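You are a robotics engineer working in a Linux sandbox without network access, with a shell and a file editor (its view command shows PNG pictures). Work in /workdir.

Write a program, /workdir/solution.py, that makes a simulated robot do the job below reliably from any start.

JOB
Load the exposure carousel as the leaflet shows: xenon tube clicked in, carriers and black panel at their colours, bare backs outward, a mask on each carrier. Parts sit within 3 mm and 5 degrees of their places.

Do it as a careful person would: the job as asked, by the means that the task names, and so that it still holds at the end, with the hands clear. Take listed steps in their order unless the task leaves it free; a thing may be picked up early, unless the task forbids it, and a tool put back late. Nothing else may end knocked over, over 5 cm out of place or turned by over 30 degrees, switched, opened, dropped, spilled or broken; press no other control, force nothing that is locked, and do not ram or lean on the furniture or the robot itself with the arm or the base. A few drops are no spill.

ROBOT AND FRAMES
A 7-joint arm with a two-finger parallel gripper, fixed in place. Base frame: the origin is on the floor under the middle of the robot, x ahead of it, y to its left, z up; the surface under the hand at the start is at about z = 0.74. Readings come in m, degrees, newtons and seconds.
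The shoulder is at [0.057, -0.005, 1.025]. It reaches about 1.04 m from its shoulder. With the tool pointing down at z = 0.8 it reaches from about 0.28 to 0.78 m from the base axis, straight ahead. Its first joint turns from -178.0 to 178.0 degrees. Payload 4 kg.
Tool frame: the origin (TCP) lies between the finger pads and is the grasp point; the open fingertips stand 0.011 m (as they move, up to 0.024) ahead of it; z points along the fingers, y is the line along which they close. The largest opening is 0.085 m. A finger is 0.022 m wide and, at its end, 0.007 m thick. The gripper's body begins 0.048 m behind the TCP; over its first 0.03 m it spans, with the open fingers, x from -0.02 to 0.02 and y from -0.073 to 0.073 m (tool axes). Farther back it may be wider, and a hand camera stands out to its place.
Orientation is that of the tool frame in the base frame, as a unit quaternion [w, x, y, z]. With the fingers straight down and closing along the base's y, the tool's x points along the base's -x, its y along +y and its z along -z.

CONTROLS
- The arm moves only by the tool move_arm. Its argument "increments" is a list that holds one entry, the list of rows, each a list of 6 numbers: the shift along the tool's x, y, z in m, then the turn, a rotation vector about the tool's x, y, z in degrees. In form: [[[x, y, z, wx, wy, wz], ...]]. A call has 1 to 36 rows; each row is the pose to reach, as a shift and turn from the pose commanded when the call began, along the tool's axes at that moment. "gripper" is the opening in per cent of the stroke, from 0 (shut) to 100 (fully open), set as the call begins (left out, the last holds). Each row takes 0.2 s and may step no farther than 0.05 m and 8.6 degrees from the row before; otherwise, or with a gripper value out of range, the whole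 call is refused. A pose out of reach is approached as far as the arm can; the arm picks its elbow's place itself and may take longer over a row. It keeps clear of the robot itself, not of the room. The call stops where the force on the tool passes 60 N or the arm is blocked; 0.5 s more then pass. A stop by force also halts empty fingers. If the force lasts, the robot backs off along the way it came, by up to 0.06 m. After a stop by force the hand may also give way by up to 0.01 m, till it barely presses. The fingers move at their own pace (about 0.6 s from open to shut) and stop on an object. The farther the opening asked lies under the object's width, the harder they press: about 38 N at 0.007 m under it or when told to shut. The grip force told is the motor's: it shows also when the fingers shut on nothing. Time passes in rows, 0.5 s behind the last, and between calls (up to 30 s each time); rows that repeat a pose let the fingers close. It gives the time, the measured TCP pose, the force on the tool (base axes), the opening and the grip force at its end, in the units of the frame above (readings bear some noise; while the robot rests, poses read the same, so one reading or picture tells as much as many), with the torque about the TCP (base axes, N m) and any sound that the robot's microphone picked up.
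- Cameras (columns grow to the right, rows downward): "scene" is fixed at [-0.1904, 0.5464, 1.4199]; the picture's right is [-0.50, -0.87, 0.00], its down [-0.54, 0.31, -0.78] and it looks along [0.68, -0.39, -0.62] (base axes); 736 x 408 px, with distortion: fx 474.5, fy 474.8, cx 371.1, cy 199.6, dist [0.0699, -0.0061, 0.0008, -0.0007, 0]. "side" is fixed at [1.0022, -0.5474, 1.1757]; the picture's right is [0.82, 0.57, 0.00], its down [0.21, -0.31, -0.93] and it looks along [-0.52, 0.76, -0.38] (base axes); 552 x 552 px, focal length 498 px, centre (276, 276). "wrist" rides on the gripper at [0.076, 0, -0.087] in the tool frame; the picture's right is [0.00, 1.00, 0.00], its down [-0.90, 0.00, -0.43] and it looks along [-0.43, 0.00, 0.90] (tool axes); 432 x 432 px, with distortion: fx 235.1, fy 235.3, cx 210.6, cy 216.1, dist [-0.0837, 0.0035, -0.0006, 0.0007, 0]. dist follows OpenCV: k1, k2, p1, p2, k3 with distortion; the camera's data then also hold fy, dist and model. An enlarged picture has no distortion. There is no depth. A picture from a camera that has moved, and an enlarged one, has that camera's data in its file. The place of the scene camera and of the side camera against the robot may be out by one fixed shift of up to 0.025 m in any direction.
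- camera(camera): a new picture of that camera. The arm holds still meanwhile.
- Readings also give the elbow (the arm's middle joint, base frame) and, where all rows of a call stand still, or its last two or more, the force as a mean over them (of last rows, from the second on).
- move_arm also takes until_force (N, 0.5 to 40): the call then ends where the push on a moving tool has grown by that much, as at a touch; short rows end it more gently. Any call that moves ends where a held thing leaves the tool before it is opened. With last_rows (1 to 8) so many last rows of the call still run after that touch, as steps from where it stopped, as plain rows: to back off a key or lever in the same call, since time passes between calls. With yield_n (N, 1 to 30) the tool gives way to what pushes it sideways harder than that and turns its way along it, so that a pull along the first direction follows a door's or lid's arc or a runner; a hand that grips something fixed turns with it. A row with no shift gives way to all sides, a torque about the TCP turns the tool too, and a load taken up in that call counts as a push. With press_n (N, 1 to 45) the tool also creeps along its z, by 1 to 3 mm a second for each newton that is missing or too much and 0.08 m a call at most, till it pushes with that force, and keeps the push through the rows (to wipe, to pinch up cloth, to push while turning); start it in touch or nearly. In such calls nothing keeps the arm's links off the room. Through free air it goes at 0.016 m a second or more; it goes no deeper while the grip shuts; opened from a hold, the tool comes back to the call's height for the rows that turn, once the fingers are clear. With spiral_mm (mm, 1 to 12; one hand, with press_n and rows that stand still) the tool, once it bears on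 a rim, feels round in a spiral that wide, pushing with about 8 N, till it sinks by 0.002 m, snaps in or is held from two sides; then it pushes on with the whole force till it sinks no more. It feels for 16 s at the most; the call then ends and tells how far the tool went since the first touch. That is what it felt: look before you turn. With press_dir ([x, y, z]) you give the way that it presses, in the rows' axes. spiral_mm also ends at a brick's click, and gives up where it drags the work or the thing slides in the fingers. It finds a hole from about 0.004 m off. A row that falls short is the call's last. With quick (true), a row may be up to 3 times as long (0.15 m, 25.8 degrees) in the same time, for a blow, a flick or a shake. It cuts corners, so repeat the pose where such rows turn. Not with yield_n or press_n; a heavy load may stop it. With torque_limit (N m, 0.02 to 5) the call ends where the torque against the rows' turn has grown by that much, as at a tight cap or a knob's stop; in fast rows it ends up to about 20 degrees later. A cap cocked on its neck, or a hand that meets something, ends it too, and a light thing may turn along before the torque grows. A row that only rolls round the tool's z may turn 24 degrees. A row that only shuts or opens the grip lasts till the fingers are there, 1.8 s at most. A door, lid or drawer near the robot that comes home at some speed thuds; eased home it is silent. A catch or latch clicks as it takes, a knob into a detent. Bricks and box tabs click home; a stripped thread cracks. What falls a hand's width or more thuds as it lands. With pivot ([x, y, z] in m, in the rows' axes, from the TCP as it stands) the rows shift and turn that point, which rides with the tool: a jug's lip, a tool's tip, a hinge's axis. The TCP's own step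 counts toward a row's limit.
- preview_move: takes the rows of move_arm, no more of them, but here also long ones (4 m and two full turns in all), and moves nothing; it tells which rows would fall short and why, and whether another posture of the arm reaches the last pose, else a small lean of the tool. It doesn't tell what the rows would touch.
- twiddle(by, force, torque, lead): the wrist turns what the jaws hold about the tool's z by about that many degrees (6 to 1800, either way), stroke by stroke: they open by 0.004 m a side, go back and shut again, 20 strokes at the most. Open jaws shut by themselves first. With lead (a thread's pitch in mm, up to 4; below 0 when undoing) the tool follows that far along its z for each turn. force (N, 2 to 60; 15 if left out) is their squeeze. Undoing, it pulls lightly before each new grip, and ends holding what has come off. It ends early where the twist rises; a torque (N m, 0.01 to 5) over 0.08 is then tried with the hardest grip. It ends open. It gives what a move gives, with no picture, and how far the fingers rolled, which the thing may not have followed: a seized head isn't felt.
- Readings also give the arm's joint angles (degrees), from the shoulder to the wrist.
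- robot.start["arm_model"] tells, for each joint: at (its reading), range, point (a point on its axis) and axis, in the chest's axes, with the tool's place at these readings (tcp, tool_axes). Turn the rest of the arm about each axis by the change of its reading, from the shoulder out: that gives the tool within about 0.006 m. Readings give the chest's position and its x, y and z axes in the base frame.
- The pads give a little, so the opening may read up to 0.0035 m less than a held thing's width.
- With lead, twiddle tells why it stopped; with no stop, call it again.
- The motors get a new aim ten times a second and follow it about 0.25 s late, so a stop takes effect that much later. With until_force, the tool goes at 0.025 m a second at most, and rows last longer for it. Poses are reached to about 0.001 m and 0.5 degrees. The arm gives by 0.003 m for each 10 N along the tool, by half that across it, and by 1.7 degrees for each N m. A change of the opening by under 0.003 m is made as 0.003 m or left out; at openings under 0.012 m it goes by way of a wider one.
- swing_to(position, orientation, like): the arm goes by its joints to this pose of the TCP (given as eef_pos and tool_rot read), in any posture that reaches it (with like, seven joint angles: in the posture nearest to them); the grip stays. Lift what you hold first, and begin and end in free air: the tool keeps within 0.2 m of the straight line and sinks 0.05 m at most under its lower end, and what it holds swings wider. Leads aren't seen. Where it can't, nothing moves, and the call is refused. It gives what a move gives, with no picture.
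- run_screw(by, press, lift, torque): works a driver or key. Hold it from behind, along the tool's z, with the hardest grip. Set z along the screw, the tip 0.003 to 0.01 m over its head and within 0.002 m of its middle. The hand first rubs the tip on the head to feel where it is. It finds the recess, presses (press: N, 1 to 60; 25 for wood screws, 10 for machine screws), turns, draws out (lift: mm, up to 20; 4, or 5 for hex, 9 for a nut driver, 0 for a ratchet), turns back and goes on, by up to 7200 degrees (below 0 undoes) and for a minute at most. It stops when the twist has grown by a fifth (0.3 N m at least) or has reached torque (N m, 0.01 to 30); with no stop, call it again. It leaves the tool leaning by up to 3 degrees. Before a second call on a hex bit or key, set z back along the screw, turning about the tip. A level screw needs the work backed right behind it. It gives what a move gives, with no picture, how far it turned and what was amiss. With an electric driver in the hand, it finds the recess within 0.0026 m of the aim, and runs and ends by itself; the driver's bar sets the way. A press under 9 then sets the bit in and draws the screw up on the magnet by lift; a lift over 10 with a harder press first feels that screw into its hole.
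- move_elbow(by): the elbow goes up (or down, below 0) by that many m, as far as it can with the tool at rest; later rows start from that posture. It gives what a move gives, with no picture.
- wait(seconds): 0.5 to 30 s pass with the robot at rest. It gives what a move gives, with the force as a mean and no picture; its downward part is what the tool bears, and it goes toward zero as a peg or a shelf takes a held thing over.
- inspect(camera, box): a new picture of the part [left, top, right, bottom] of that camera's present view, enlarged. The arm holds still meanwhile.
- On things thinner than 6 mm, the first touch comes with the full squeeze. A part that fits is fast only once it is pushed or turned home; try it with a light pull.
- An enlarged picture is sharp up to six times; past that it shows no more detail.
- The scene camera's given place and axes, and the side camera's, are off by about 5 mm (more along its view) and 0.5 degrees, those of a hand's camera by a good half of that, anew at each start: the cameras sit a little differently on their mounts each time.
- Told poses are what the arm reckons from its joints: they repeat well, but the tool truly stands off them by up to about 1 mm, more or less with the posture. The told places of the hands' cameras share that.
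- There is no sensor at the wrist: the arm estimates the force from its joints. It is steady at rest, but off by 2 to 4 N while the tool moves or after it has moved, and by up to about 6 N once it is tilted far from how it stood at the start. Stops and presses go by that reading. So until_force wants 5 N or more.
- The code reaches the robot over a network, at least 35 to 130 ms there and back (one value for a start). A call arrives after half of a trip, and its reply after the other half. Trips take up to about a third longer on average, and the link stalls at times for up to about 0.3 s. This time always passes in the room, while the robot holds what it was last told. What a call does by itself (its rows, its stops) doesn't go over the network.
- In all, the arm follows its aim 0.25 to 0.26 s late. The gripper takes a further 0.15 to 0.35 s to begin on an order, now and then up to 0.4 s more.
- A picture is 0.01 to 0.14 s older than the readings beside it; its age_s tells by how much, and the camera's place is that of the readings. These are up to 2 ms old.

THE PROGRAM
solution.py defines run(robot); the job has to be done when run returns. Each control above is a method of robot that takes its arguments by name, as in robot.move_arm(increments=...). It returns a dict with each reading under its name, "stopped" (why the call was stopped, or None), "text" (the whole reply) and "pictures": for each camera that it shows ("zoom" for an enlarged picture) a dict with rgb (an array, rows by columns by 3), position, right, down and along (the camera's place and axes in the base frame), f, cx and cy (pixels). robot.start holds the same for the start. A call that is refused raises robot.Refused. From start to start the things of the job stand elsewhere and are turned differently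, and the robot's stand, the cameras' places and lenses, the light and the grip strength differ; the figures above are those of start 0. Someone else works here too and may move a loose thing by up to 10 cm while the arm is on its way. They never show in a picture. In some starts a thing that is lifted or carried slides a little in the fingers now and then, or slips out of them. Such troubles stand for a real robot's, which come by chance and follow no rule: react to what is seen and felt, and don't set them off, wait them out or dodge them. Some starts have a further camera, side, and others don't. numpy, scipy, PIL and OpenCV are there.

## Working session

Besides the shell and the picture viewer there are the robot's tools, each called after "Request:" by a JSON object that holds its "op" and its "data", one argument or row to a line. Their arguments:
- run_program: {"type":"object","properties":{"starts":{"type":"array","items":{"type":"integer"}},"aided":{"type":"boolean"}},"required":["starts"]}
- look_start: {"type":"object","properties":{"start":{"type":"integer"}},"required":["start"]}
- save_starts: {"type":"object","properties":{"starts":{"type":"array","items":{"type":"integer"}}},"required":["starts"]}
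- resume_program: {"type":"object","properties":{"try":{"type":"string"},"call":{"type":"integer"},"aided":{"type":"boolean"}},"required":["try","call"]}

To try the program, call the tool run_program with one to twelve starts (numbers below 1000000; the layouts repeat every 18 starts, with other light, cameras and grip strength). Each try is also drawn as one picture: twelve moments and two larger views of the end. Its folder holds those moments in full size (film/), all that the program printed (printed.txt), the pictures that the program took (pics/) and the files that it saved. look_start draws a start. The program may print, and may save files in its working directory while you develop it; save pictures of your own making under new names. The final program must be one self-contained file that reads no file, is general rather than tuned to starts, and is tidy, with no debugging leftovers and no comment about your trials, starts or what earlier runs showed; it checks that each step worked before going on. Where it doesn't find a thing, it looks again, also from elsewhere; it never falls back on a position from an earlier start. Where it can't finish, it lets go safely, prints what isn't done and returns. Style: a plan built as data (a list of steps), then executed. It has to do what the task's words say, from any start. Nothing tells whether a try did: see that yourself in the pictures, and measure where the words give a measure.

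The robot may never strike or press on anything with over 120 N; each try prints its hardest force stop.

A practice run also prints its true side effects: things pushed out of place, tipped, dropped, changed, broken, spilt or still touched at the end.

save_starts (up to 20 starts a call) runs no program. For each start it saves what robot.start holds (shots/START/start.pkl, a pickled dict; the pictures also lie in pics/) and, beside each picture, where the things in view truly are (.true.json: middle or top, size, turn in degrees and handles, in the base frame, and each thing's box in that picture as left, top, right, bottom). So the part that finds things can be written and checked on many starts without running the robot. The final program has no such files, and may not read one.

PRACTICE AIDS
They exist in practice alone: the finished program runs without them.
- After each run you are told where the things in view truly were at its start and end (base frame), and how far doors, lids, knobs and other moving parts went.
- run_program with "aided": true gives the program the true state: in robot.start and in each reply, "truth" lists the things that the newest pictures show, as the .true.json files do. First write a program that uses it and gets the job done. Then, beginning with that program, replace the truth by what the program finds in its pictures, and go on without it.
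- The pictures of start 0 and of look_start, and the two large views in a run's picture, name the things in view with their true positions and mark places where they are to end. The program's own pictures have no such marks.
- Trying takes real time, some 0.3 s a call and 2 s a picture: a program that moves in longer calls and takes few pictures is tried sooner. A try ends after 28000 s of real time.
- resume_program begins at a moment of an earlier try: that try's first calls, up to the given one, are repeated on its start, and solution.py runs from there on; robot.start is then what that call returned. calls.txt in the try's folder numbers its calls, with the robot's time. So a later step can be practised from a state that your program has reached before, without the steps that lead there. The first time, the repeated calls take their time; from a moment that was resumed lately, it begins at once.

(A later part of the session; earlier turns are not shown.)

```bash
cd /workdir && cat src/a_base.py src/b_arm.py
```

```text
"""Load the exposure carousel: xenon tube, filter cylinder, cover, carriers, black panel, masks.

Lengths are in metres and angles in degrees. Poses are 4 x 4 matrices. A part's frame lies in the
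middle of its foot, z up and x along its width; a carrier's bare back faces its +y.
"""
from dataclasses import dataclass, field
from itertools import combinations, product

import cv2
import numpy as np
from scipy.ndimage import map_coordinates, maximum_filter
from scipy.optimize import least_squares, linear_sum_assignment
from scipy.spatial.transform import Rotation

TABLE_Z = 0.74
PLATE, PLATE_RADIUS = 0.010, 0.113
SLOT_RADIUS, SLOT_TOP, SLOT_HALF = 0.076, 0.016, (0.0271, 0.0086)
LABEL_OUT, LABEL_IN, LABEL_HALF = 0.105, 0.087, 0.018
SOCKET_RADIUS, SOCKET_TOP = 0.014, 0.014
RING_TOP = 0.008
RACK_PLACES = [(0.066 * (i - 1.5), y) for y, count in ((-0.04, 3), (0.04, 4)) for i in range(count)]
RACK_TUBE, RACK_HALF = (0.099, -0.04), (0.135, 0.060)
HEAD = 0.014
HUES = {"red": 357, "orange": 26, "yellow": 49, "green": 130, "blue": 220, "purple": 278}
COLOURS = [*HUES, "black"]
STROKE = 0.085
TRAVEL_Z = TABLE_Z + 0.190      # the empty hand clears the loaded carousel
CARRY_Z = TABLE_Z + 0.160       # and so does the lowest point of a carried part
UP = np.array([0.0, 0.0, 1.0])


class Trouble(Exception):
    """A step did not go as meant."""


class Slipped(Trouble):
    """The held part left the fingers."""


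# ---------------------------------------------------------------- geometry

def pose(rotation=np.eye(3), position=(0, 0, 0)):
    result = np.eye(4)
    result[:3, :3], result[:3, 3] = rotation, position
    return result


def shift(x=0.0, y=0.0, z=0.0):
    return pose(position=(x, y, z))


def turn(axis, angle):
    return pose(Rotation.from_euler(axis, angle, degrees=True).as_matrix())


def standing(position, yaw=0.0):
    return shift(*position) @ turn("z", yaw)


def twist(values):
    """The pose of a small shift and rotation vector (radians)."""
    return pose(Rotation.from_rotvec(values[3:]).as_matrix(), values[:3])


def inverse(frame):
    return pose(frame[:3, :3].T, -frame[:3, :3].T @ frame[:3, 3])


def carry(frame, points):
    return np.asarray(points, float) @ frame[:3, :3].T + frame[:3, 3]


def length(vector):
    return float(np.linalg.norm(vector))


def unit(vectors):
    return vectors / (np.linalg.norm(vectors, axis=-1, keepdims=True) + 1e-12)


def wrap(angle):
    return (angle + 180.0) % 360.0 - 180.0


def bearing(vector):
    return float(np.degrees(np.arctan2(vector[1], vector[0])))


def heading(angle):
    return np.array([np.cos(np.radians(angle)), np.sin(np.radians(angle)), 0.0])


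def on_plane(points):
    """The points' places on the bench as complex numbers."""
    return np.asarray(points)[..., 0] + 1j * np.asarray(points)[..., 1]


def angle_between(a, b):
    return float(np.degrees(np.arccos(np.clip(unit(a) @ unit(b), -1, 1))))


def pointing_down(yaw, tilt=0.0):
    """Tool orientation with its camera side toward yaw and the fingers tilted to that side."""
    return turn("z", yaw) @ turn("x", 180) @ turn("y", tilt)


def segment(a, b, count, margin=0.1):
    """Edge samples (point, tangent) along a line."""
    a, b = np.array(a, float), np.array(b, float)
    along = np.linspace(margin, 1 - margin, count)[:, None]
    return np.c_[a + along * (b - a), np.tile(unit(b - a), (count, 1))]


def circle(radius, z, count, centre=(0.0, 0.0)):
    a = np.arange(count) * 2 * np.pi / count
    return np.c_[centre[0] + radius * np.cos(a), centre[1] + radius * np.sin(a), np.full(count, z),
                 -np.sin(a), np.cos(a), np.zeros(count)]


def rectangle(half_x, half_y, z, count_x, count_y):
    corners = [(-half_x, -half_y, z), (half_x, -half_y, z), (half_x, half_y, z), (-half_x, half_y, z)]
    return np.vstack([segment(corners[i], corners[(i + 1) % 4], (count_x, count_y)[i % 2]) for i in range(4)])


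def carry_edges(frame, edges):
    return np.c_[carry(frame, edges[:, :3]), edges[:, 3:] @ frame[:3, :3].T]


def box_edges(eye, half_x, half_y, low, high, spacing):
    """The edges of a box that show from eye."""
    bounds = np.array([[-half_x, half_x], [-half_y, half_y], [low, high]])
    facing = np.c_[eye < bounds[:, 0], eye > bounds[:, 1]]
    edges = [np.zeros((0, 6))]
    for axis, first, second in product(range(3), (0, 1), (0, 1)):
        i, j = (axis + 1) % 3, (axis + 2) % 3
        if facing[i, first] or facing[j, second]:
            ends = np.zeros((2, 3))
            ends[:, axis], ends[:, i], ends[:, j] = bounds[axis], bounds[i, first], bounds[j, second]
            edges.append(segment(*ends, max(4, int(np.ptp(bounds[axis]) / spacing)), 0.15))
    return np.vstack(edges)


def flanks(eye, radius, low, high, count):
    """The two outline edges of a cylinder seen from eye."""
    distance = length(eye[:2])
    if distance < 1.05 * radius:
        return np.zeros((0, 6))
    spread = np.degrees(np.arccos(radius / distance))
    feet = [radius * heading(bearing(eye) + side * spread) for side in (-1, 1)]
    return np.vstack([segment(foot + [0, 0, low], foot + [0, 0, high], count) for foot in feet])


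def near_half(edges, eye):
    return edges[np.sum(edges[:, :2] * (eye[:2] - edges[:, :2]), axis=1) > 0]


def lattice(half_x, half_y, spacing):
    """Points that fill a level rectangle."""
    ticks = [np.linspace(-half, half, int(2 * half / spacing) + 2) for half in (half_x, half_y)]
    return np.array(list(product(*ticks, [0.0])))


def box_shell(half_x, half_y, height, spacing=0.005):
    outline = rectangle(half_x, half_y, 0, int(2 * half_x / spacing) + 2, int(2 * half_y / spacing) + 2)[:, :3]
    outline = np.vstack([outline, [(x, y, 0) for x in (-half_x, half_x) for y in (-half_y, half_y)]])
    return np.vstack([outline + [0, 0, z] for z in np.linspace(0, height, int(height / 0.012) + 2)])


def round_shell(radius, height, spacing=0.005):
    outline = circle(radius, 0, max(12, int(2 * np.pi * radius / spacing)))[:, :3]
    return np.vstack([outline + [0, 0, z] for z in np.linspace(0, height, int(height / 0.012) + 2)])


# ---------------------------------------------------------------- the hand's shape

CAMERA_AT = np.array([0.076, 0.0, -0.087])
CAMERA_AXES = np.array([[0.0, 1.0, 0.0], [-0.9026, 0.0, -0.4305], [-0.4305, 0.0, 0.9026]])


def fingertip(opening):
    """How far the fingertips stand ahead of the TCP."""
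    return 0.0245 - 0.0565 * (1 - np.sqrt(1 - ((opening / 2 - 0.0055) / 0.0565) ** 2))


def hand_boxes(opening):
    """Boxes (low and high corner, tool frame) round the hand; the last two lie behind the lens."""
    half, tip = opening / 2, fingertip(opening)
    finger = [((-0.011, half, tip - 0.038), (0.011, half + 0.007, tip)),
              ((-0.011, half, tip - 0.038), (0.011, half + 0.014, tip - 0.006)),
              ((-0.019, half, -0.048), (0.019, min(half + 0.032, 0.073), tip - 0.038)),
              ((-0.020, 0.0, -0.062), (0.020, min(half + 0.046, 0.073), -0.048)),
              ((-0.020, 0.0, -0.100), (0.020, 0.073, -0.062))]
    mirrored = [((low[0], -high[1], low[2]), (high[0], -low[1], high[2])) for low, high in finger]
    return np.array(finger + mirrored + [((-0.060, -0.045, -0.250), (0.040, 0.045, -0.070)),
                                         ((0.040, -0.022, -0.130), (0.105, 0.022, -0.078))])


def lowest(tool, opening):
    """The height of the hand's lowest point."""
    boxes = hand_boxes(opening)
    return (carry(tool, boxes.mean(axis=1))[:, 2] - np.diff(boxes, axis=1)[:, 0] / 2 @ np.abs(tool[2, :3])).min()


def clearance(tool, opening, points):
    """The least distance from the hand to any of the points."""
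    boxes = hand_boxes(opening)
    local = carry(inverse(tool), points)
    local = local[((local > (-0.07, -0.083, -0.26)) & (local < (0.115, 0.083, 0.035))).all(axis=1)]
    outside = np.abs(local[:, None] - boxes.mean(axis=1)) - np.diff(boxes, axis=1)[:, 0] / 2
    gaps = np.linalg.norm(np.maximum(outside, 0), axis=2) + np.minimum(outside.max(axis=2), 0)
    return gaps.min(initial=0.01)


def hidden_by(frame, boxes, eye, points):
    """Which points have one of the boxes (given in frame) between themselves and eye."""
    back = inverse(frame)
    origin = carry(back, eye)
    rays = (carry(back, points) - origin)[:, None] + 1e-12
    a, b = (boxes[:, 0] - origin) / rays, (boxes[:, 1] - origin) / rays
    enter, leave = np.minimum(a, b).max(axis=2), np.maximum(a, b).min(axis=2)
    return ((enter < leave) & (enter < 1) & (leave > 0)).any(axis=1)


# ---------------------------------------------------------------- moving

class Arm:
    """Moves the tool to poses in the base frame."""

    def __init__(self, robot):
        self.robot = robot
        model = robot.start["arm_model"]
        joints = np.array(model["point"]) + robot.start["chest position"]
        self.shoulder = np.array([*joints[0, :2], joints[1, 2]])
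        self.upper, self.fore = length(joints[3] - joints[1]), length(joints[5] - joints[3])
        self.hand = length(np.array(model["tcp"]) - model["point"][5])
        self.holding, self.sounds = False, ""
        self.read(robot.start)
        self.aim = self.tool

    def read(self, reply):
        w, x, y, z = reply["tool_rot"]
        self.tool = pose(Rotation.from_quat([x, y, z, w]).as_matrix(), reply["eef_pos"])
        self.opening, self.squeeze = reply["grip_width"], reply["gripper_force"]
        self.joints = np.array(reply["joint angles"])
        self.sounds += str(reply.get("heard") or "")
        self.text = reply["text"].lower()
        if self.holding and (self.squeeze < 3 or "left the tool" in self.text):
            self.holding, self.aim = False, self.tool
            raise Slipped("it slipped out of the fingers")

    def wrist(self, tool):
        return tool[:3, 3] - self.hand * tool[:3, 2] - self.shoulder

    def posture(self, tool):
        """Joint angles for a pose with the elbow straight up, and how far the arm is stretched."""
        wrist = self.wrist(tool)
        span, azimuth = length(wrist), bearing(wrist)
        bend = np.arccos(np.clip((span ** 2 - self.upper ** 2 - self.fore ** 2) / (2 * self.upper * self.fore), -1, 1))
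        lean = np.arccos(wrist[2] / span) - np.arctan2(self.fore * np.sin(bend), self.upper + self.fore * np.cos(bend))
        forearm = np.sin(lean + bend) * heading(azimuth) + [0, 0, np.cos(lean + bend)]
        side, hinge = heading(azimuth + 90), unit(np.cross(forearm, tool[:3, 2]))
        roll = np.arctan2(-np.cross(side, hinge) @ forearm, side @ hinge)
        spin = np.arctan2(-hinge @ -tool[:3, 0], -hinge @ tool[:3, 1])
        joints = [azimuth, np.degrees(lean), 0, np.degrees(bend), np.degrees(roll),
                  angle_between(forearm, tool[:3, 2]), np.degrees(spin)]
        return np.array(joints), span

    def spare(self, tool):
        """How much reach is left at a pose; below zero it is out of easy reach."""
        joints, span = self.posture(tool)
        return min(self.upper + self.fore - 0.008 - span, span - 0.30, (114 - joints[5]) * 0.003)

    def strain(self, tool):
        """A cost that grows as a pose nears the limits of the arm."""
        spare = self.spare(tool)
        if spare < -0.002:
            return np.inf
        return max(0.0, 0.03 - spare) * 100 + max(0.0, abs(self.posture(tool)[0][6]) - 120) / 15

    def run_rows(self, poses, **options):
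        """One call through the poses. Tells whether it got to the last one."""
        rows = []
        for goal in poses:
            step = inverse(self.aim) @ goal
            rows.append([*map(float, step[:3, 3]), *map(float, Rotation.from_matrix(step[:3, :3]).as_rotvec(True))])
        reply = self.robot.move_arm(increments=[rows], **options)
        self.read(reply)
        arrived = not reply["stopped"] and "out of reach" not in self.text
        self.aim = poses[-1] if arrived and "press_n" not in options else self.tool
        return arrived

    def follow(self, poses, **options):
        return all(self.run_rows(poses[i:i + 20], **options) for i in range(0, len(poses), 20))

    def line(self, goal, step=0.03, **options):
        """Go straight to a pose that is turned only a little from the present one."""
        start = self.aim
        rotation = Rotation.from_matrix(start[:3, :3].T @ goal[:3, :3]).as_rotvec()
        way = goal[:3, 3] - start[:3, 3]
        count = int(max(1, np.ceil(length(way) / step), np.ceil(np.degrees(length(rotation)) / 7)))
        return self.follow([pose(start[:3, :3] @ Rotation.from_rotvec(rotation * s).as_matrix(), start[:3, 3] + way * s)
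                            for s in np.arange(1, count + 1) / count], **options)

    def sweep(self, goal):
        """Cross free air to a pose, turning the way round that the last joint allows."""
        start = self.aim
        spun = self.posture(start)[0]
        spun[6] = self.joints[6] + wrap(spun[6] - self.joints[6])
        wanted = self.posture(goal)[0]
        rough = wanted[6] - spun[6] + wrap(wanted[0] - spun[0])
        yaw = rough + wrap(bearing(goal[:3, 1]) - bearing(start[:3, 1]) - rough)
        rest = Rotation.from_matrix(start[:3, :3].T @ (turn("z", -yaw) @ goal)[:3, :3]).as_rotvec()
        first, last = self.wrist(start), self.wrist(goal)
        swing = np.radians(abs(yaw)) + length(rest)
        slant = max(length(start[:2, 2]), length(goal[:2, 2]))
        way = length(last - first) + self.hand * (length(rest) + np.radians(abs(yaw)) * slant)
        count = int(max(1, np.ceil(way / 0.04), np.ceil(np.degrees(swing) / 8)))
        poses = []
        for s in np.arange(1, count + 1) / count:
            rotation = (turn("z", yaw * s) @ start)[:3, :3] @ Rotation.from_rotvec(rest * s).as_matrix()
            position = self.shoulder + first + (last - first) * s + self.hand * rotation[:, 2]
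            position[2] = start[2, 3] + (goal[2, 3] - start[2, 3]) * s
            poses.append(pose(rotation, position))
        for _ in range(20):
            tight = [i for i, p in enumerate(poses[:-1]) if self.spare(p) < min(0, self.spare(start), self.spare(goal))]
            for i, j in product(tight, range(count - 1)):
                pull = 0.004 / len(tight) * np.sin(np.pi * (j + 1) / count) / np.sin(np.pi * (i + 1) / count)
                poses[j] = shift(*-pull * heading(bearing(self.wrist(poses[j])))) @ poses[j]
        return self.follow(poses)

    def raised(self, tool, height):
        """The pose lifted to a height, and drawn toward the shoulder as far as the reach asks."""
        lifted = shift(z=max(0.0, height - tool[2, 3])) @ tool
        inward = shift(*-0.003 * heading(bearing(self.wrist(lifted))))
        for _ in range(70):
            if self.spare(lifted) >= -0.002 or length(self.wrist(lifted)) < 0.4:
                break
            lifted = inward @ lifted
        return lifted

    def column(self, tool, height):
        """The way up from a pose to a height: straight, as far as the reach allows."""
        step = 0.015 if self.holding else 0.025
        return [self.raised(tool, z) for z in np.linspace(tool[2, 3], height, int(np.ceil((height - tool[2, 3]) / step)) + 1)]

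    def rise(self, height):
        if self.aim[2, 3] < height - 0.002:
            self.follow(self.column(self.aim, height)[1:])

    def swing(self, goal):
        """Go by the joints into the elbow-up posture at a pose."""
        x, y, z, w = Rotation.from_matrix(goal[:3, :3]).as_quat()
        like = np.clip(self.posture(goal)[0], -170, 170)
        try:
            reply = self.robot.swing_to(position=goal[:3, 3].tolist(), orientation=[float(v) for v in (w, x, y, z)],
                                        like=like.tolist())
        except self.robot.Refused:
            return False
        self.read(reply)
        self.aim = self.tool if reply["stopped"] else goal
        return not reply["stopped"]

    def travel(self, goal, height=TRAVEL_Z):
        """Go to a pose with the TCP at least that high on the way across."""
        self.rise(height)
        way = self.column(goal, max(height, goal[2, 3]))[::-1]
        awkward = self.joints[1] < 0 and abs(self.joints[2]) > 45 or abs(self.joints[2]) > 80
        if awkward or not self.sweep(way[0]):
            self.rise(height + 0.07)
            if not (self.swing(self.raised(goal, height + 0.07)) and self.line(way[0])):
                raise Trouble("the arm did not get across")
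        if not self.follow(way[1:]):
            raise Trouble("the arm did not get down to its place")

    def settle(self, goal, point=(0, 0, 0), within=0.0004):
        """Nudge the aim until the point that rides with the tool is where the goal has it."""
        for _ in range(4):
            miss = carry(goal, point) - carry(self.tool, point)
            if length(miss[:2]) < within and abs(miss[2]) < 2 * within:
                break
            self.run_rows([shift(*np.clip(0.8 * miss, -0.004, 0.004)) @ self.aim])

    def open(self, opening):
        """Set the fingers and wait for them."""
        self.holding = False
        self.run_rows([self.aim], gripper=100 * float(np.clip(opening / STROKE, 0, 1)))

    def close_on(self, width):
        """Grip a thing of that width. Tells whether it is there."""
        self.open(width - 0.008)
        self.run_rows([self.aim] * 2)
        self.holding = self.squeeze > 8 and abs(self.opening - width) < 0.004
        return self.holding
```

```bash
cd /workdir && cat src/c_eye.py src/d_parts.py
```

```text
# ---------------------------------------------------------------- seeing

class View:
    """An enlarged picture of the hand camera, with the things known to hide parts of it."""

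    def __init__(self, picture, mount, blockers=()):
        self.rgb = np.asarray(picture["rgb"])
        self.image = cv2.GaussianBlur(self.rgb.astype(np.float32), (0, 0), 0.8)
        axes = np.array([picture["right"], picture["down"], picture["along"]]).T
        self.told = pose(Rotation.from_matrix(axes).as_matrix(), picture["position"])
        self.focal, self.centre = picture["f"], np.array([picture["cx"], picture["cy"]])
        self.blockers = list(blockers)
        self.set_mount(mount)

    def set_mount(self, mount):
        self.camera = self.told @ mount
        self.eye = self.camera[:3, 3]

    def depth(self, points):
        return (points - self.eye) @ self.camera[:3, 2]

    def project(self, points):
        local = (np.asarray(points) - self.eye) @ self.camera[:3, :3]
        return local[..., :2] / np.maximum(local[..., 2:], 1e-3) * self.focal + self.centre

    def on_level(self, pixels, z):
        flat = (np.asarray(pixels, float) - self.centre) / self.focal
        rays = np.concatenate([flat, np.ones_like(flat[..., :1])], axis=-1) @ self.camera[:3, :3].T
        return self.eye + rays * (z - self.eye[2]) / np.minimum(rays[..., 2:], -1e-3)

    def shows(self, points, border=3):
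        pixels = self.project(points)
        seen = ((pixels > border) & (pixels < np.array(self.rgb.shape[1::-1]) - 1 - border)).all(axis=-1)
        for frame, boxes in self.blockers:
            seen &= ~hidden_by(frame, boxes, self.eye, points)
        return seen

    def uncovered(self):
        """Which pixels nothing known stands in front of."""
        rows, columns = self.rgb.shape[:2]
        pixels = np.stack(np.meshgrid(np.arange(2, columns, 4), np.arange(2, rows, 4)), axis=-1)
        seen = self.shows(self.on_level(pixels.reshape(-1, 2), TABLE_Z), border=0).reshape(pixels.shape[:2])
        return cv2.resize(cv2.erode(seen.astype(np.uint8), None), (columns, rows), interpolation=cv2.INTER_NEAREST) > 0

    def sample(self, pixels, image=None):
        image = self.image if image is None else image
        where = [pixels[..., 1], pixels[..., 0]]
        if image.ndim == 2:
            return map_coordinates(image, where, order=1, mode="nearest")
        return np.stack([map_coordinates(image[..., k], where, order=1, mode="nearest") for k in range(3)], axis=-1)

    def balanced(self):
        """The picture in units of the bench's own grey."""
        small = self.image[::4, ::4].reshape(-1, 3)
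        plain = small[(np.ptp(small, axis=1) < 0.3 * small.max(axis=1)) & (small.max(axis=1) > 70)]
        return self.image / (np.median(plain, axis=0) if len(plain) > 50 else 170.0)

    def across(self, edges):
        """Each edge sample's pixel, its normal in the picture, and the length of a pixel there."""
        pixels = self.project(edges[:, :3])
        tangents = unit(self.project(edges[:, :3] + 1e-4 * edges[:, 3:]) - pixels)
        return pixels, np.c_[-tangents[:, 1], tangents[:, 0]], self.depth(edges[:, :3]) / self.focal

    def steps(self, pixels, normals, reach, image=None):
        """Brightness steps along the normals: their offsets in pixels and their strengths."""
        offsets = np.arange(-reach - 2, reach + 2.1, 0.7)
        tangents = np.c_[normals[:, 1], -normals[:, 0]]
        spots = (pixels[:, None, None] + normals[:, None, None] * offsets[:, None, None]
                 + tangents[:, None, None] * np.array([-3.0, -1.5, 0.0, 1.5, 3.0])[:, None])
        profile = self.sample(spots, image).mean(axis=2)
        change = profile[:, 2:] - profile[:, :-2]
        slope = np.abs(change) if change.ndim == 2 else np.linalg.norm(change, axis=2) / np.sqrt(3)
        before, here, after = slope[:, :-2], slope[:, 1:-1], slope[:, 2:]
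        exact = offsets[2:-2] + 0.35 * np.clip((before - after) / (before - 2 * here + after - 1e-9), -1, 1)
        return exact, np.where((here >= before) & (here > after), here, 0.0)


class EdgeMatch:
    """Edge samples of a model in some views, the steps found near them, and how they move with the pose."""

    def __init__(self, views, outline, frame, freedom, reach):
        slopes, offsets, weights = [np.zeros((0, len(freedom)))], [np.zeros((0, 12))], [np.zeros((0, 12))]
        for view in views:
            local = outline(carry(inverse(frame), view.eye))
            local = local[view.shows(carry(frame, local[:, :3]))]
            if not len(local):
                continue
            pixels, normals, size = view.across(carry_edges(frame, local))
            moved = [view.project(carry(frame @ twist(0.01 * way), local[:, :3])) for way in freedom]
            slope = np.stack([np.sum((m - pixels) * normals, axis=1) * size * 100 for m in moved], axis=1)
            where, strength = view.steps(pixels, normals, max(4.0, reach / np.median(size)))
            best = np.argsort(-strength, axis=1)[:, :12]
            strength = np.take_along_axis(strength, best, axis=1)
            slopes.append(slope)
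            offsets.append(np.take_along_axis(where, best, axis=1) * size[:, None])
            weights.append(strength ** 2 / (strength ** 2 + 3.5 ** 2) * (0.75 + 0.25 * strength / (strength + 15)))
        self.slopes, self.offsets, self.weights = np.vstack(slopes), np.vstack(offsets), np.vstack(weights)

    def likeliest(self, changes, blur):
        """Of many changes of the pose, the one that puts most samples on a step."""
        ladder = np.arange(-0.03, 0.03, blur / 2)
        table = (self.weights[..., None] * np.exp(-0.5 * ((self.offsets[..., None] - ladder) / blur) ** 2)).max(axis=1)
        rungs = np.clip(np.rint((changes @ self.slopes.T + 0.03) / (blur / 2)).astype(int), 0, len(ladder) - 1)
        return changes[np.argmax(table[np.arange(len(table)), rungs].sum(axis=1))]

    def nearest(self, change, blur):
        misses = self.offsets - (self.slopes @ change)[:, None]
        weights = self.weights * np.exp(-0.5 * (misses / blur) ** 2)
        rows, best = np.arange(len(misses)), weights.argmax(axis=1)
        return misses[rows, best], weights[rows, best]


def fit_edges(views, outline, frame, search, slack=()):
    """Fit a model's edges to the views.

    search and slack are twists in the model's frame: the first are searched through to their full
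    size, the second only give a little. Returns the pose and the share of the edges that were found.
    """
    search = np.array(search, float).reshape(-1, 6)
    freedom = np.vstack([search, np.array(slack, float).reshape(-1, 6)])
    extent = np.abs(EdgeMatch(views, outline, frame, search, 0.0).slopes)
    if len(extent) < 12:
        return frame, 0.0
    extent = np.percentile(extent, 95, axis=0)
    for share in (1.0, 0.25):
        counts = np.clip(np.ceil(share * extent / 0.0004), 1, 13).astype(int)
        changes = np.array(list(product(*[np.linspace(-share, share, 2 * n + 1) for n in counts])))
        match = EdgeMatch(views, outline, frame, search, min(0.025, share * extent.sum() + 0.001))
        if len(match.slopes) < 12:
            return frame, 0.0
        blur = max(0.0003, 0.7 * (share * extent / counts).max())
        frame = frame @ twist(match.likeliest(changes, blur) @ search)
    stiffness = np.r_[np.full(len(search), 0.0001), np.full(len(freedom) - len(search), 0.0006)] ** 2
    match, change = EdgeMatch(views, outline, frame, freedom, 0.002), np.zeros(len(freedom))
    for blur in (0.0004, 0.0004, 0.0003, 0.0003, 0.0002, 0.0002, 0.0002):
        misses, weights = match.nearest(change, blur)
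        weighted = match.slopes.T * weights
        change += np.linalg.solve(weighted @ match.slopes + np.diag(stiffness), weighted @ misses - stiffness * change)
    return frame @ twist(change @ freedom), float(match.nearest(change, 0.0003)[1].sum() / max(12, len(match.slopes)))


def ways(x=0.0, y=0.0, z=0.0, roll=0.0, pitch=0.0, yaw=0.0, about=0.0):
    """Twists of the given sizes; the turns are about the point of the z axis at height about."""
    twists = np.diag([x, y, z, *np.radians([roll, pitch, yaw])])
    twists[3:, :3] = np.cross([0, 0, about], twists[3:, 3:])
    return twists[twists.any(axis=1)]


def tint(colours):
    """Colours as points of the hue circle, as far out as they are saturated."""
    r, g, b = np.moveaxis(colours, -1, 0)
    return (r - (g + b) / 2 + 1j * np.sqrt(0.75) * (g - b)) / (colours.max(axis=-1) + 0.15)


def unlikeness(colours):
    """How far each balanced colour is from each of COLOURS."""
    tints = tint(colours)[..., None]
    off = np.abs(np.angle(tints * np.exp(-1j * np.radians(list(HUES.values())))))
    coloured = np.minimum(off / np.radians(45), 1.5) + np.clip(1 - np.abs(tints) / 0.2, 0, 1)
    black = np.clip(np.abs(tints) / 0.2 - 0.4, 0, 1.5) + np.clip(colours.mean(axis=-1, keepdims=True) * 2 - 1.1, 0, 1)
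    return np.concatenate([coloured, black], axis=-1)


def name_colours(colours):
    """Give each of seven colours a name of its own; also tells the worst mismatch."""
    costs = unlikeness(np.array(colours))
    rows, columns = linear_sum_assignment(costs)
    return [COLOURS[c] for c in columns], costs[rows, columns].max()


def colour_at(views, points):
    """The median balanced colour of the points in the views that show them, or None."""
    found = [view.sample(view.project(points[view.shows(points)]), view.balanced()) for view in views]
    found = np.vstack(found)
    return np.median(found, axis=0) if len(found) else None


def slot_frame(index):
    """Where a carrier stands in the carousel's frame, its back outward."""
    return turn("z", index * 360 / 7) @ shift(y=SLOT_RADIUS)


def label_points(index):
    return carry(turn("z", index * 360 / 7), [(x, y, 0) for x in (-0.009, 0, 0.009) for y in (0.096, 0.099)])


def label_edges():
    corners = [(-LABEL_HALF, LABEL_IN + 0.006, 0), (-LABEL_HALF, LABEL_OUT, 0),
               (LABEL_HALF, LABEL_OUT, 0), (LABEL_HALF, LABEL_IN + 0.006, 0)]
    return np.vstack([segment(*corners[i:i + 2], count) for i, count in enumerate((4, 8, 4))])


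def carousel_outline(eye):
    mouth = [rectangle(SLOT_HALF[0] - inset, SLOT_HALF[1] - inset, SLOT_TOP, 6, 3) for inset in (0, 0.0025)]
    one = np.vstack([label_edges(), carry_edges(shift(y=SLOT_RADIUS), np.vstack(mouth))])
    return np.vstack([carry_edges(turn("z", i * 360 / 7), one) for i in range(7)]
                     + [circle(SOCKET_RADIUS, SOCKET_TOP - 0.0005, 24)])


def spot_carousel(views, level):
    """The carousel's rough pose from its ring of coloured labels, or None."""
    radius, best, best_cost = 0.098, None, 0.75
    for view in views:
        tints = tint(view.balanced())
        count, _, stats, middles = cv2.connectedComponentsWithStats((np.abs(tints) > 0.16).astype(np.uint8))
        spots = view.on_level(middles, level)
        areas = stats[:, 4] * (view.depth(spots) / view.focal) ** 2
        spots = spots[(areas > 8e-5) & (areas < 1.2e-3)]
        flat = spots[:, 0] + 1j * spots[:, 1]
        for (a, b), sense in product(combinations(flat, 2), (1, -1)):
            if not 0.072 < abs(a - b) < 0.098:
                continue
            corner = np.exp(sense * 2j * np.pi * np.arange(7) / 7)
            centre = (a * corner[1] - b) / (corner[1] - 1)
            gaps = np.abs(centre + (a - centre) * corner[:, None] - flat)
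            hit = gaps.min(axis=1) < 0.02
            if hit.sum() < 4:
                continue
            (centre, spoke), *_ = np.linalg.lstsq(np.c_[np.ones(7), corner][hit], flat[gaps.argmin(axis=1)][hit], rcond=None)
            frame = standing((centre.real, centre.imag, level), np.degrees(np.angle(spoke)) - 90)
            labels = [carry(frame, label_points(i)) for i in range(7)]
            if abs(abs(spoke) - radius) > 0.008 or not view.shows(np.vstack(labels)).all():
                continue
            cost = np.sort(unlikeness(np.array([colour_at([view], p) for p in labels])).min(axis=0))[-2]
            if cost - 0.05 * hit.sum() < best_cost:
                best, best_cost = frame, cost - 0.05 * hit.sum()
    return best


def calibrate(views, carousel):
    """Fit the carousel's place on the bench and the camera's error on its mount to the labels."""
    edges = np.vstack([carry_edges(turn("z", i * 360 / 7), label_edges()) for i in range(7)])
    darkness = [view.image.min(axis=2) for view in views]
    values = np.zeros(9)
    loose = np.array([0.02, 0.02, 0.1, 0.003, 0.003, 0.006, 0.006, 0.006, 0.006])

    def arrange(values):
        for view in views:
            view.set_mount(twist(values[3:]))
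        return carousel @ twist(np.r_[values[:2], 0, 0, 0, values[2]])

    def misses(values, found):
        points = carry(arrange(values), edges[:, :3])
        return np.concatenate([np.sum((view.project(points[ok]) - pixels) * normals, axis=1) * size / 0.0003
                               for view, (ok, pixels, normals, size) in zip(views, found)] + [3 * values / loose])

    for reach in (0.009, 0.006, 0.004, 0.002, 0.0015):
        placed, found = carry_edges(arrange(values), edges), []
        for view, image in zip(views, darkness):
            pixels, normals, size = view.across(placed)
            where, strength = view.steps(pixels, normals, reach / np.median(size), image)
            ahead = normals[:, None] * 1.5
            spots = pixels[:, None] + normals[:, None] * where[..., None]
            strength *= view.sample(spots - ahead, image) > view.sample(spots + ahead, image)
            best = np.arange(len(pixels)), strength.argmax(axis=1)
            ok = view.shows(placed[:, :3]) & (strength[best] > 12)
            found.append((ok, spots[best][ok], normals[ok], size[ok]))
        values = least_squares(misses, values, args=(found,), loss="cauchy", x_scale=loose).x
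    agreed = np.sum(np.abs(misses(values, found)[:-len(values)]) < 2.5) / (len(edges) * len(views))
    return arrange(values), twist(values[3:]), agreed
# ---------------------------------------------------------------- the parts

def tube_outline(eye):
    return np.vstack([circle(0.0078, 0.1115, 28), flanks(eye, 0.008, 0.095, 0.110, 6),
                      flanks(eye, 0.008, 0.001, 0.018, 5), near_half(circle(0.008, 0.020, 20), eye)])


def cylinder_outline(eye):
    return np.vstack([circle(0.027, 0.125, 48), circle(0.024, 0.125, 48), flanks(eye, 0.027, 0.0, 0.120, 16),
                      near_half(circle(0.027, 0.0, 48), eye)])


def cover_dots():
    return [0.015 * heading(45 * i)[:2] for i in range(8)]


def cover_outline(eye):
    return np.vstack([circle(0.0274, 0.020, 48)] + [circle(0.003, 0.020, 8, dot) for dot in cover_dots()])


def carrier_outline(eye):
    top = [segment((-0.019, y, 0.12), (0.019, y, 0.12), 14) for y in (-0.0038, 0.0038)]
    top += [segment((x, -0.002, 0.12), (x, 0.002, 0.12), 6) for x in (-0.021, 0.021)]
    head = box_edges(eye, 0.022, 0.0038, 0.12 - HEAD, 0.118, 0.003)
    body = box_edges(eye, 0.0225, 0.004, 0.0, 0.12 - HEAD, 0.004)
    upright = np.abs(body[:, 5]) > 0.5
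    return np.vstack([*top, head[head[:, 2] < 0.1179], body[upright][::2], body[~upright & (body[:, 2] < 0.05)]])


def mask_outline(eye):
    edges = [box_edges(eye, 0.0251, 0.0066, 0.0, 0.038, 0.003)]
    edges += [rectangle(0.0241, 0.0056, z, 12, 4) for z, facing in ((0.038, eye[2] > 0.038), (0.0, eye[2] < 0)) if facing]
    return np.vstack(edges)


def prism_stencil(half, corners, low, high, margin=0.002, floor=True):
    """Samples (point, normals of two faces, sign) just within and just round the edges of a prism.

    A sample lies on the outline in those views that see just one of its two faces.
    """
    rows = []
    normals = [heading(360 * i / corners) for i in range(corners + 1)]
    for sign in (1, -1):
        size = np.array([*half, 0]) - sign * margin
        bottom, top = low + sign * margin, high - sign * margin
        feet = [(a + b) / (1 + a @ b) * size for a, b in zip(normals, normals[1:])]
        for i, foot in enumerate(feet):
            uprights = segment(foot + bottom * UP, foot + top * UP, 2 + int((high - low) / 0.02))
            rows += [[*p, *normals[i], *normals[i + 1], sign] for p in uprights[:, :3]]
            across = segment(feet[i - 1], foot, 1 + int(length(foot - feet[i - 1]) / 0.011), 0.2)[:, :3]
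            for z, face in ((top, UP), (bottom, -UP))[:1 + floor]:
                rows += [[*p + z * UP, *normals[i], *face, sign] for p in across]
    return np.array(rows)


def spot_stencil(points, sign):
    """Samples that count in every view."""
    return np.array([[*p[:3], 0, 0, 1, 0, 0, -1, sign] for p in points])


def cover_stencil():
    blanks = np.vstack([circle(0.007, 0.02, 8), circle(0.015, 0.02, 16)[1::2], circle(0.0225, 0.02, 8)])
    return np.vstack([spot_stencil(circle(0.015, 0.02, 8), 1), spot_stencil(blanks, -1)])


@dataclass(eq=False)
class Kind:
    """The shape of a part, how it is recognised and how it may be held."""
    half: tuple
    height: float
    outline: object
    stencil: np.ndarray
    depth: float            # how far the fingertips reach down from its top
    sides: dict             # bearings of the camera, in the part's frame, for a grip, and their costs
    round: bool = False
    reversible: bool = False

    def __post_init__(self):
        self.shell = round_shell(self.half[0], self.height) if self.round else box_shell(*self.half, self.height)
        self.box = np.array([[(-self.half[0], -self.half[1], 0), (*self.half, self.height)]])
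        self.pivot = self.stencil[:, :3].mean(axis=0)
        self.flips = [np.eye(4), shift(z=self.height) @ turn("x", 180)][:1 + self.reversible]

    def width(self, side):
        return 2 * self.half[0 if self.round or side % 180 else 1]


ALL_ROUND = dict.fromkeys(range(0, 360, 30), 0)
TUBE = Kind((0.008, 0.008), 0.112, tube_outline, prism_stencil((0.008, 0.008), 8, 0, 0.112), 0.018, ALL_ROUND, round=True)
CYLINDER = Kind((0.027, 0.027), 0.125, cylinder_outline, prism_stencil((0.027, 0.027), 12, 0, 0.125), 0.026, ALL_ROUND,
                round=True, reversible=True)
COVER = Kind((0.028, 0.028), 0.020, cover_outline, cover_stencil(), 0.010, ALL_ROUND, round=True)
CARRIER = Kind((0.0225, 0.004), 0.120, carrier_outline, prism_stencil((0.0225, 0.004), 4, 0.120 - HEAD, 0.120, floor=False),
               0.028, {90: 0, 270: 2, 0: 16, 180: 16})
MASK = Kind((0.0251, 0.0066), 0.038, mask_outline, prism_stencil((0.0251, 0.0066), 4, 0, 0.038), 0.020,
            {0: 0, 180: 0, 90: 2, 270: 2}, reversible=True)
KINDS = {"tube": TUBE, "cylinder": CYLINDER, "cover": COVER, "mask": MASK, **dict.fromkeys(COLOURS, CARRIER)}
PAD = 0.010                     # from the spot that is gripped to the fingertips


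@dataclass(eq=False)
class Part:
    name: str
    frame: np.ndarray = None    # None while its place is not known
    placed: bool = False

    @property
    def kind(self):
        return KINDS[self.name]

    def middle(self):
        return carry(self.frame, (0, 0, self.kind.height / 2))

    def shell(self):
        return carry(self.frame, self.kind.shell)

    def upright(self):
        return abs(self.frame[2, 2]) > 0.995


def grip_frame(kind, side, tilt):
    """The tool's pose in the frame of a part that it holds."""
    return shift(z=kind.height - kind.depth + PAD) @ pointing_down(side, tilt) @ shift(z=PAD - fingertip(kind.width(side)))


def shows_fabric(views, part):
    """Whether the face of a carrier that looks toward the first view is the one with the fabric."""
    side = np.sign(carry(inverse(part.frame), views[0].eye)[1])
    spots = [carry(part.frame, [(x, 0.004 * side, z + step) for step in (-0.003, 0, 0.003)])
             for x in (-0.011, 0.011) for z in (0.06, 0.078, 0.096)]
    colours = [colour for view in views for colour in (colour_at([view], points) for points in spots) if colour is not None]
    if not colours:
        return None
    colours = np.array(colours)
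    if part.name == "black":
        return np.percentile(colours.mean(axis=1), 80) < 0.33
    alike = (unlikeness(colours)[:, COLOURS.index(part.name)] < 0.5) & (np.abs(tint(colours)) > 0.2)
    return alike.mean() > 0.75
```

```bash
cd /workdir && cat src/e_find.py src/f_bench.py
```

```text
# ---------------------------------------------------------------- finding

def ramp(values, zero, one):
    return np.clip((values - zero) / (one - zero), 0, 1)


def surround(bright, size):
    """The brightness with all dark spots under that many pixels filled in."""
    return cv2.morphologyEx(bright, cv2.MORPH_CLOSE, np.ones((int(size) | 1,) * 2, np.uint8)) + 0.01


def cue(view, name):
    """How much each pixel looks like the named part: 0 to 1, or NaN where the hand is in the way."""
    colours = view.balanced()
    r, g, b = np.moveaxis(colours + 0.02, -1, 0)
    bright, grey = colours.max(axis=2), ramp(np.abs(tint(colours)), 0.24, 0.14)
    scale = view.focal / (view.eye[2] - TABLE_Z)
    if name in ("mask", "black"):
        likeness = ramp(bright / np.minimum(surround(bright, 0.075 * scale), 1), 0.75, 0.5) * grey
    elif name == "cylinder":
        likeness = ramp(1 - r / g, 0.015, 0.055) * ramp(b / g, 1.03, 1.0) * grey
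    elif name == "cover":
        ground = surround(bright, 0.014 * scale)
        likeness = ramp(bright / ground, 0.85, 0.55) * ramp(ground, 0.4, 0.6)
    else:
        likeness = ramp(unlikeness(colours)[..., COLOURS.index(name)], 0.5, 0.25) * ramp(np.abs(tint(colours)), *((0.27, 0.37) if name == "blue" else (0.15, 0.22)))
    return np.pad(np.where(view.uncovered(), likeness, np.nan), 1, constant_values=np.nan).astype(np.float32)


class Evidence:
    """What several views show of one kind of part."""

    def __init__(self, views, name):
        self.views, self.cues = views, [cue(view, name) for view in views]

    def readings(self, points):
        for view, likeness in zip(self.views, self.cues):
            pixels = np.clip(view.project(points) + 1.5, 0, np.array(likeness.shape[::-1]) - 1).astype(int)
            yield view, likeness[pixels[..., 1], pixels[..., 0]]

    def match(self, stencil, frames):
        """For each pose: the likeness within the part's outline less that just round it, over the views."""
        points, first, second = stencil[:, :3], stencil[:, 3:6], stencil[:, 6:9]
        placed = np.einsum("nij,pj->npi", frames[:, :3, :3], points) + frames[:, None, :3, 3]
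        scores = []
        for view, values in self.readings(placed):
            eyes = np.einsum("nij,ni->nj", frames[:, :3, :3], view.eye - frames[:, :3, 3])
            rim = (eyes @ first.T > np.sum(points * first, axis=1)) != (eyes @ second.T > np.sum(points * second, axis=1))
            seen = rim & ~np.isnan(values)
            inside, outside = (np.where(seen & side, values, 0).sum(axis=1) / np.maximum((seen & side).sum(axis=1), 1)
                               for side in (stencil[:, 9] > 0, stencil[:, 9] < 0))
            scores.append(np.where(seen.sum(axis=1) > 0.8 * rim.sum(axis=1), inside - outside, np.nan))
        return np.nansum(scores, axis=0) / np.maximum(np.sum(~np.isnan(scores), axis=0), 2)

    def blobs(self, centre, radius, z, count):
        """The places on a level where the likeness stands out most in all views."""
        ticks = np.arange(-radius, radius, 0.003)
        grid = np.stack(np.meshgrid(centre[0] + ticks, centre[1] + ticks, [z], indexing="ij"), axis=-1)[:, :, 0]
        values = np.array([values for _, values in self.readings(grid)])
        level = np.where(np.sum(~np.isnan(values), axis=0) >= 2, np.nan_to_num(values, nan=1.0).min(axis=0), 0)
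        relief = cv2.GaussianBlur(level, (0, 0), 4) - cv2.GaussianBlur(level, (0, 0), 10)
        peaks = (relief == maximum_filter(relief, 7)) & (relief > 0.01)
        return grid[peaks][np.argsort(-relief[peaks])[:count]]


def climb(score, frames, pivot, freedom, rounds=14, brood=12):
    """Improve each of many poses by ever smaller random shifts and turns about its pivot."""
    dice = np.random.default_rng(0)
    scores = score(frames)
    for size in np.geomspace(1, 0.12, rounds):
        steps = dice.normal(size=(len(frames) * brood, 6)) * freedom * size
        young = np.repeat(frames, brood, axis=0)
        middles = young[:, :3, :3] @ pivot + young[:, :3, 3]
        young[:, :3, :3] = Rotation.from_rotvec(steps[:, 3:]).as_matrix() @ young[:, :3, :3]
        young[:, :3, 3] = middles + steps[:, :3] - young[:, :3, :3] @ pivot
        tried = score(young).reshape(-1, brood)
        best = np.arange(len(frames)) * brood + tried.argmax(axis=1)
        better = tried.max(axis=1) > scores
        frames[better], scores[better] = young[best[better]], tried.max(axis=1)[better]
    return frames, scores


def distinct(frames, scores, pivot, apart):
    """(score, pose) pairs, best first, without those that lie close to a better one."""
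    kept = []
    for i in np.argsort(-scores):
        if all(length(carry(frames[i], pivot) - carry(frame, pivot)) > apart for _, frame in kept):
            kept.append((scores[i], frames[i]))
    return kept


SLIDE = np.array([0.005, 0.005, 0, 0, 0, 0.3])
TUMBLE = np.array([0.004, 0.004, 0.004, 0.25, 0.25, 0.25])


def seek_standing(evidence, kind, centre, radius, floor):
    """Candidates for a part that stands on the given level."""
    spots = evidence.blobs(centre, radius, floor + kind.pivot[2], 60)
    if not len(spots):
        return []
    ways_to_stand = np.array([turn("z", yaw) @ shift(x) for yaw in range(0, 180, 15) for x in (-0.014, 0, 0.014)])
    frames = np.array([shift(*spot[:2], floor) @ ways_to_stand for spot in spots])
    scores = np.array([evidence.match(kind.stencil, row) for row in frames])
    best = np.argsort(-scores.max(axis=1))[:20, None]
    frames = frames[best, np.argsort(-scores[best[:, 0]], axis=1)[:, :3]].reshape(-1, 4, 4)
    return distinct(*climb(lambda f: evidence.match(kind.stencil, f), frames, kind.pivot, SLIDE), kind.pivot, 0.025)


def seek_fallen(evidence, kind, centre, radius):
    return []


def fit_rack(carriers):
    """The rack's pose from carriers that stand in it, or None."""
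    found, places = on_plane([frame[:3, 3] for frame in carriers]), on_plane(RACK_PLACES)
    best, most = None, 3
    for frame, place, flip in product(carriers, places, (1, -1)):
        spin = flip * on_plane(frame[:3, 0])
        gaps = np.abs(on_plane(frame[:3, 3]) + spin * (places - place) - found[:, None])
        hit = gaps.min(axis=1) < 0.022
        if hit.sum() > most:
            (centre, spin), *_ = np.linalg.lstsq(np.vander(places[gaps.argmin(axis=1)[hit]], 2, True), found[hit], rcond=None)
            best, most = standing((centre.real, centre.imag, TABLE_Z + PLATE), np.degrees(np.angle(spin))), hit.sum()
    return best


# ---------------------------------------------------------------- what is where, and how to move it

@dataclass
class Step:
    """One part goes to its seat."""
    part: str
    slot: str = None            # the colour of its slot; None is the centre
    seat: float = 0.0           # the height of its foot over the plate at the end
    mouth: float = 0.0          # and where it enters its guide

    def __str__(self):
        return f"{self.part} to the {self.slot} slot" if self.slot else f"{self.part} to the centre"


@dataclass(eq=False)
class Place:
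    """A pose in which a part may be put down."""
    frame: np.ndarray
    cost: float = 0.0
    mouth: float = 0.0          # how far above it the part enters a guide
    guide: tuple = None         # outline and pose of what to aim by
    final: bool = False


@dataclass(eq=False)
class Grip:
    part: Part
    flip: np.ndarray            # the end of the part that counts as its top
    hold: np.ndarray            # the tool's pose in the frame of the part
    side: float
    opening: float
    cost: float

    @property
    def width(self):
        return self.part.kind.width(self.side)


@dataclass(eq=False)
class Move:
    grip: Grip
    place: Place
    release: float              # how far above its place the part is let go
    cost: float


RELEASE_GAP = 0.007


def crowding(gap):
    """The cost of a small gap between the hand and other things."""
    return np.inf if gap < -0.003 else max(0.0, 0.006 - gap) * 1000 + 40 * (gap < 0.0008)


def slant(tool):
    return angle_between(tool[:3, 2], -UP)


def pocket_outline(eye):
    return np.vstack([rectangle(SLOT_HALF[0] - inset, SLOT_HALF[1] - inset, SLOT_TOP, 12, 5) for inset in (0, 0.0025)])


def socket_outline(eye):
    return np.vstack([circle(radius, SOCKET_TOP, 30) for radius in (0.010, SOCKET_RADIUS)])


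class Bench:
    """The carousel, the rack and the parts, and the moves that the arm can make among them."""

    def __init__(self, arm):
        self.arm = arm
        self.parts = [Part(name) for name in ("tube", *COLOURS, "cylinder", "cover", *["mask"] * len(HUES))]
        self.carousel = self.rack = None
        self.labels = []
        self.sure_ground = []

    def loose(self, name=None):
        return [part for part in self.parts if not part.placed and name in (None, part.name)]

    def slot(self, colour):
        return self.carousel @ slot_frame(self.labels.index(colour))

    def pockets(self):
        return [self.rack @ shift(*place) for place in RACK_PLACES]

    def on_fixture(self, point, margin=0.0):
        """Whether a point lies over the carousel or the rack."""
        return (length((point - self.carousel[:3, 3])[:2]) < PLATE_RADIUS + margin
                or (np.abs(carry(inverse(self.rack), point)[:2]) < np.array(RACK_HALF) + margin).all())

    def obstacles(self, but=None):
        disc = lattice(PLATE_RADIUS, PLATE_RADIUS, 0.007)
        holder, socket = box_shell(*SLOT_HALF, SLOT_TOP), round_shell(SOCKET_RADIUS, SOCKET_TOP)
        points = [carry(self.carousel, disc[np.linalg.norm(disc, axis=1) < PLATE_RADIUS]),
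                  carry(self.carousel, round_shell(PLATE_RADIUS, 0)), carry(self.rack, lattice(*RACK_HALF, 0.007)),
                  carry(self.carousel, socket), carry(self.rack @ shift(*RACK_TUBE), socket)]
        points += [carry(frame, holder) for frame in [*map(self.slot, COLOURS), *self.pockets()]]
        return np.vstack(points + [part.shell() for part in self.parts if part is not but and part.frame is not None])

    def seats(self, step):
        kind = KINDS[step.part]
        base = self.slot(step.slot) if step.slot else self.carousel
        guide = (carousel_outline, self.carousel)
        if kind is MASK:
            guide = (carrier_outline, next(part.frame for part in self.parts if part.name == step.slot))
        yaws = range(0, 360, 15) if kind.round else (0, 180) if kind is MASK else (0,)
        return [Place(base @ standing((0, 0, step.seat), yaw), 0, step.mouth - step.seat, guide, True) for yaw in yaws]

    def free_spots(self, part):
        """A few roomy spots on the bench, among places where things are known to have stood."""
        ground = cv2.convexHull(np.array(self.sure_ground, np.float32)[:, :2] * 1000)
        spots = lattice(0.45, 0.45, 0.02) + [*self.carousel[:2, 3], TABLE_Z]
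        spots = spots[[cv2.pointPolygonTest(ground, tuple(spot[:2] * 1000), True) > 0 for spot in spots]]
        things = on_plane(self.obstacles(part)[::3])
        room = np.array([np.abs(things - spot).min() for spot in on_plane(spots)])
        merit = np.minimum(room, 0.1) - 0.2 * np.abs(np.abs(on_plane(spots - self.arm.shoulder)) - 0.56)
        return [frame[:3, 3] for _, frame in distinct([shift(*spot) for spot in spots], merit, (0, 0, 0), 0.08)[:3]]

    def stands(self, part):
        """Places where a part can wait upright for a better grip."""
        if part.kind is TUBE:
            socket = self.rack @ shift(*RACK_TUBE)
            return [Place(socket @ turn("z", yaw), 25, SOCKET_TOP, (socket_outline, socket)) for yaw in range(0, 360, 15)]
        if part.kind is CARRIER:
            frames = [(pocket @ turn("z", yaw), SLOT_TOP, (pocket_outline, pocket)) for pocket in self.pockets() for yaw in (0, 180)]
        else:
            frames = [(standing(spot, yaw), 0.0, None) for spot in self.free_spots(part) for yaw in range(0, 360, 30)]
        return [Place(frame, 25, mouth, guide) for frame, mouth, guide in frames if self.has_room(part, frame, 0.004 if guide else 0.02)]

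    def beds(self, part):
        """Places where a fallen part can be laid so that a slanted hand can stand it up."""
        kind, places = part.kind, []
        for spot, yaw, face in product(self.free_spots(part), range(0, 360, 30), (1, -1)):
            frame = standing(spot + kind.half[1] * UP, yaw) @ turn("x", 90 * face) @ shift(z=-kind.height / 2)
            strain = self.arm.strain(frame @ grip_frame(kind, 90 * face, -45))
            if np.isfinite(strain) and self.has_room(part, frame, 0.015):
                places.append(Place(frame, 55 + strain))
        return places

    def has_room(self, part, frame, margin):
        things = self.obstacles(part)
        local = carry(inverse(frame), things[things[:, 2] > carry(frame, part.kind.shell)[:, 2].min() + SLOT_TOP + 0.002]
                      if self.on_fixture(frame[:3, 3]) else things)
        return not ((local > part.kind.box[0, 0] - margin) & (local < part.kind.box[0, 1] + margin)).all(axis=1).any()

    def grips(self, part):
        """The ways to take a part from where it is."""
        kind, things = part.kind, self.obstacles(part)
        things = things[np.abs(on_plane(things - part.middle())) < 0.3]
        for flip, side, tilt in product(kind.flips, kind.sides, np.arange(-120, 121, 7.5)):
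            start = part.frame @ flip
            tool, width = start @ grip_frame(kind, side, tilt), kind.width(side)
            if slant(tool) > 62:
                continue
            cost = kind.sides[side] + slant(tool) / 20 + abs(tilt) / 20 + self.arm.strain(tool)
            cost += self.arm.strain(shift(z=0.03) @ tool)
            if not np.isfinite(cost):
                continue
            bite = PAD * abs(tool[2, 2]) + 0.011 * abs(tool[2, 0])
            options = []
            for back, gap in product((0.0, bite - 0.005, bite - 0.0026), (0.016, RELEASE_GAP)):
                eased = shift(z=back) @ tool
                room = min(clearance(eased, width + gap, things), lowest(eased, width) - TABLE_Z)
                options.append((crowding(room) + 700 * back + (gap < 0.01), back, gap))
                if room > 0.006:
                    break
            extra, back, gap = min(options)
            if np.isfinite(extra):
                yield Grip(part, flip, inverse(start) @ shift(z=back) @ tool, side, width + gap, cost + extra)

    def best_move(self, grips, places, best=None):
        """The cheapest pair of a grip and a place, unless the given move is cheaper."""
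        least = min((place.cost for place in places), default=np.inf)
        things = {part: self.obstacles(part) for part in {grip.part for grip in grips}}
        for grip, place in product(sorted(grips, key=lambda grip: grip.cost), places):
            limit = best.cost if best else np.inf
            if grip.cost + least >= limit:
                break
            tool = place.frame @ grip.hold
            if slant(tool) > 62:
                continue
            cost = grip.cost + place.cost + slant(tool) / 20 + self.arm.strain(shift(z=place.mouth + 0.015) @ tool)
            slides = place.final and grip.part.kind is MASK
            for release in np.arange(0.024, 0.075, 0.006) if slides else (0.0,):
                if cost + 150 * release >= limit:
                    break
                last = shift(z=release) @ tool
                room = min(clearance(last, grip.width + RELEASE_GAP, things[grip.part]), lowest(last, grip.width) - TABLE_Z)
                total = cost + 150 * release + crowding(room)
                if total < limit:
                    best, limit = Move(grip, place, release, total), total
        return best

    def next_move(self, step):
        """Straight to the seat if that goes well, else by way of a stand, or of a bed for a fallen part."""
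        parts = [part for part in self.loose(step.part) if part.frame is not None]
        grips = {part: list(self.grips(part)) for part in parts}
        move = self.best_move(sum(grips.values(), []), self.seats(step))
        for places, price in ((self.stands, 25), (self.beds, 55)):
            for part in parts:
                if not move or move.cost > price:
                    move = self.best_move(grips[part], places(part), move)
        if not move:
            raise Trouble("no grip gets at it")
        return move
```

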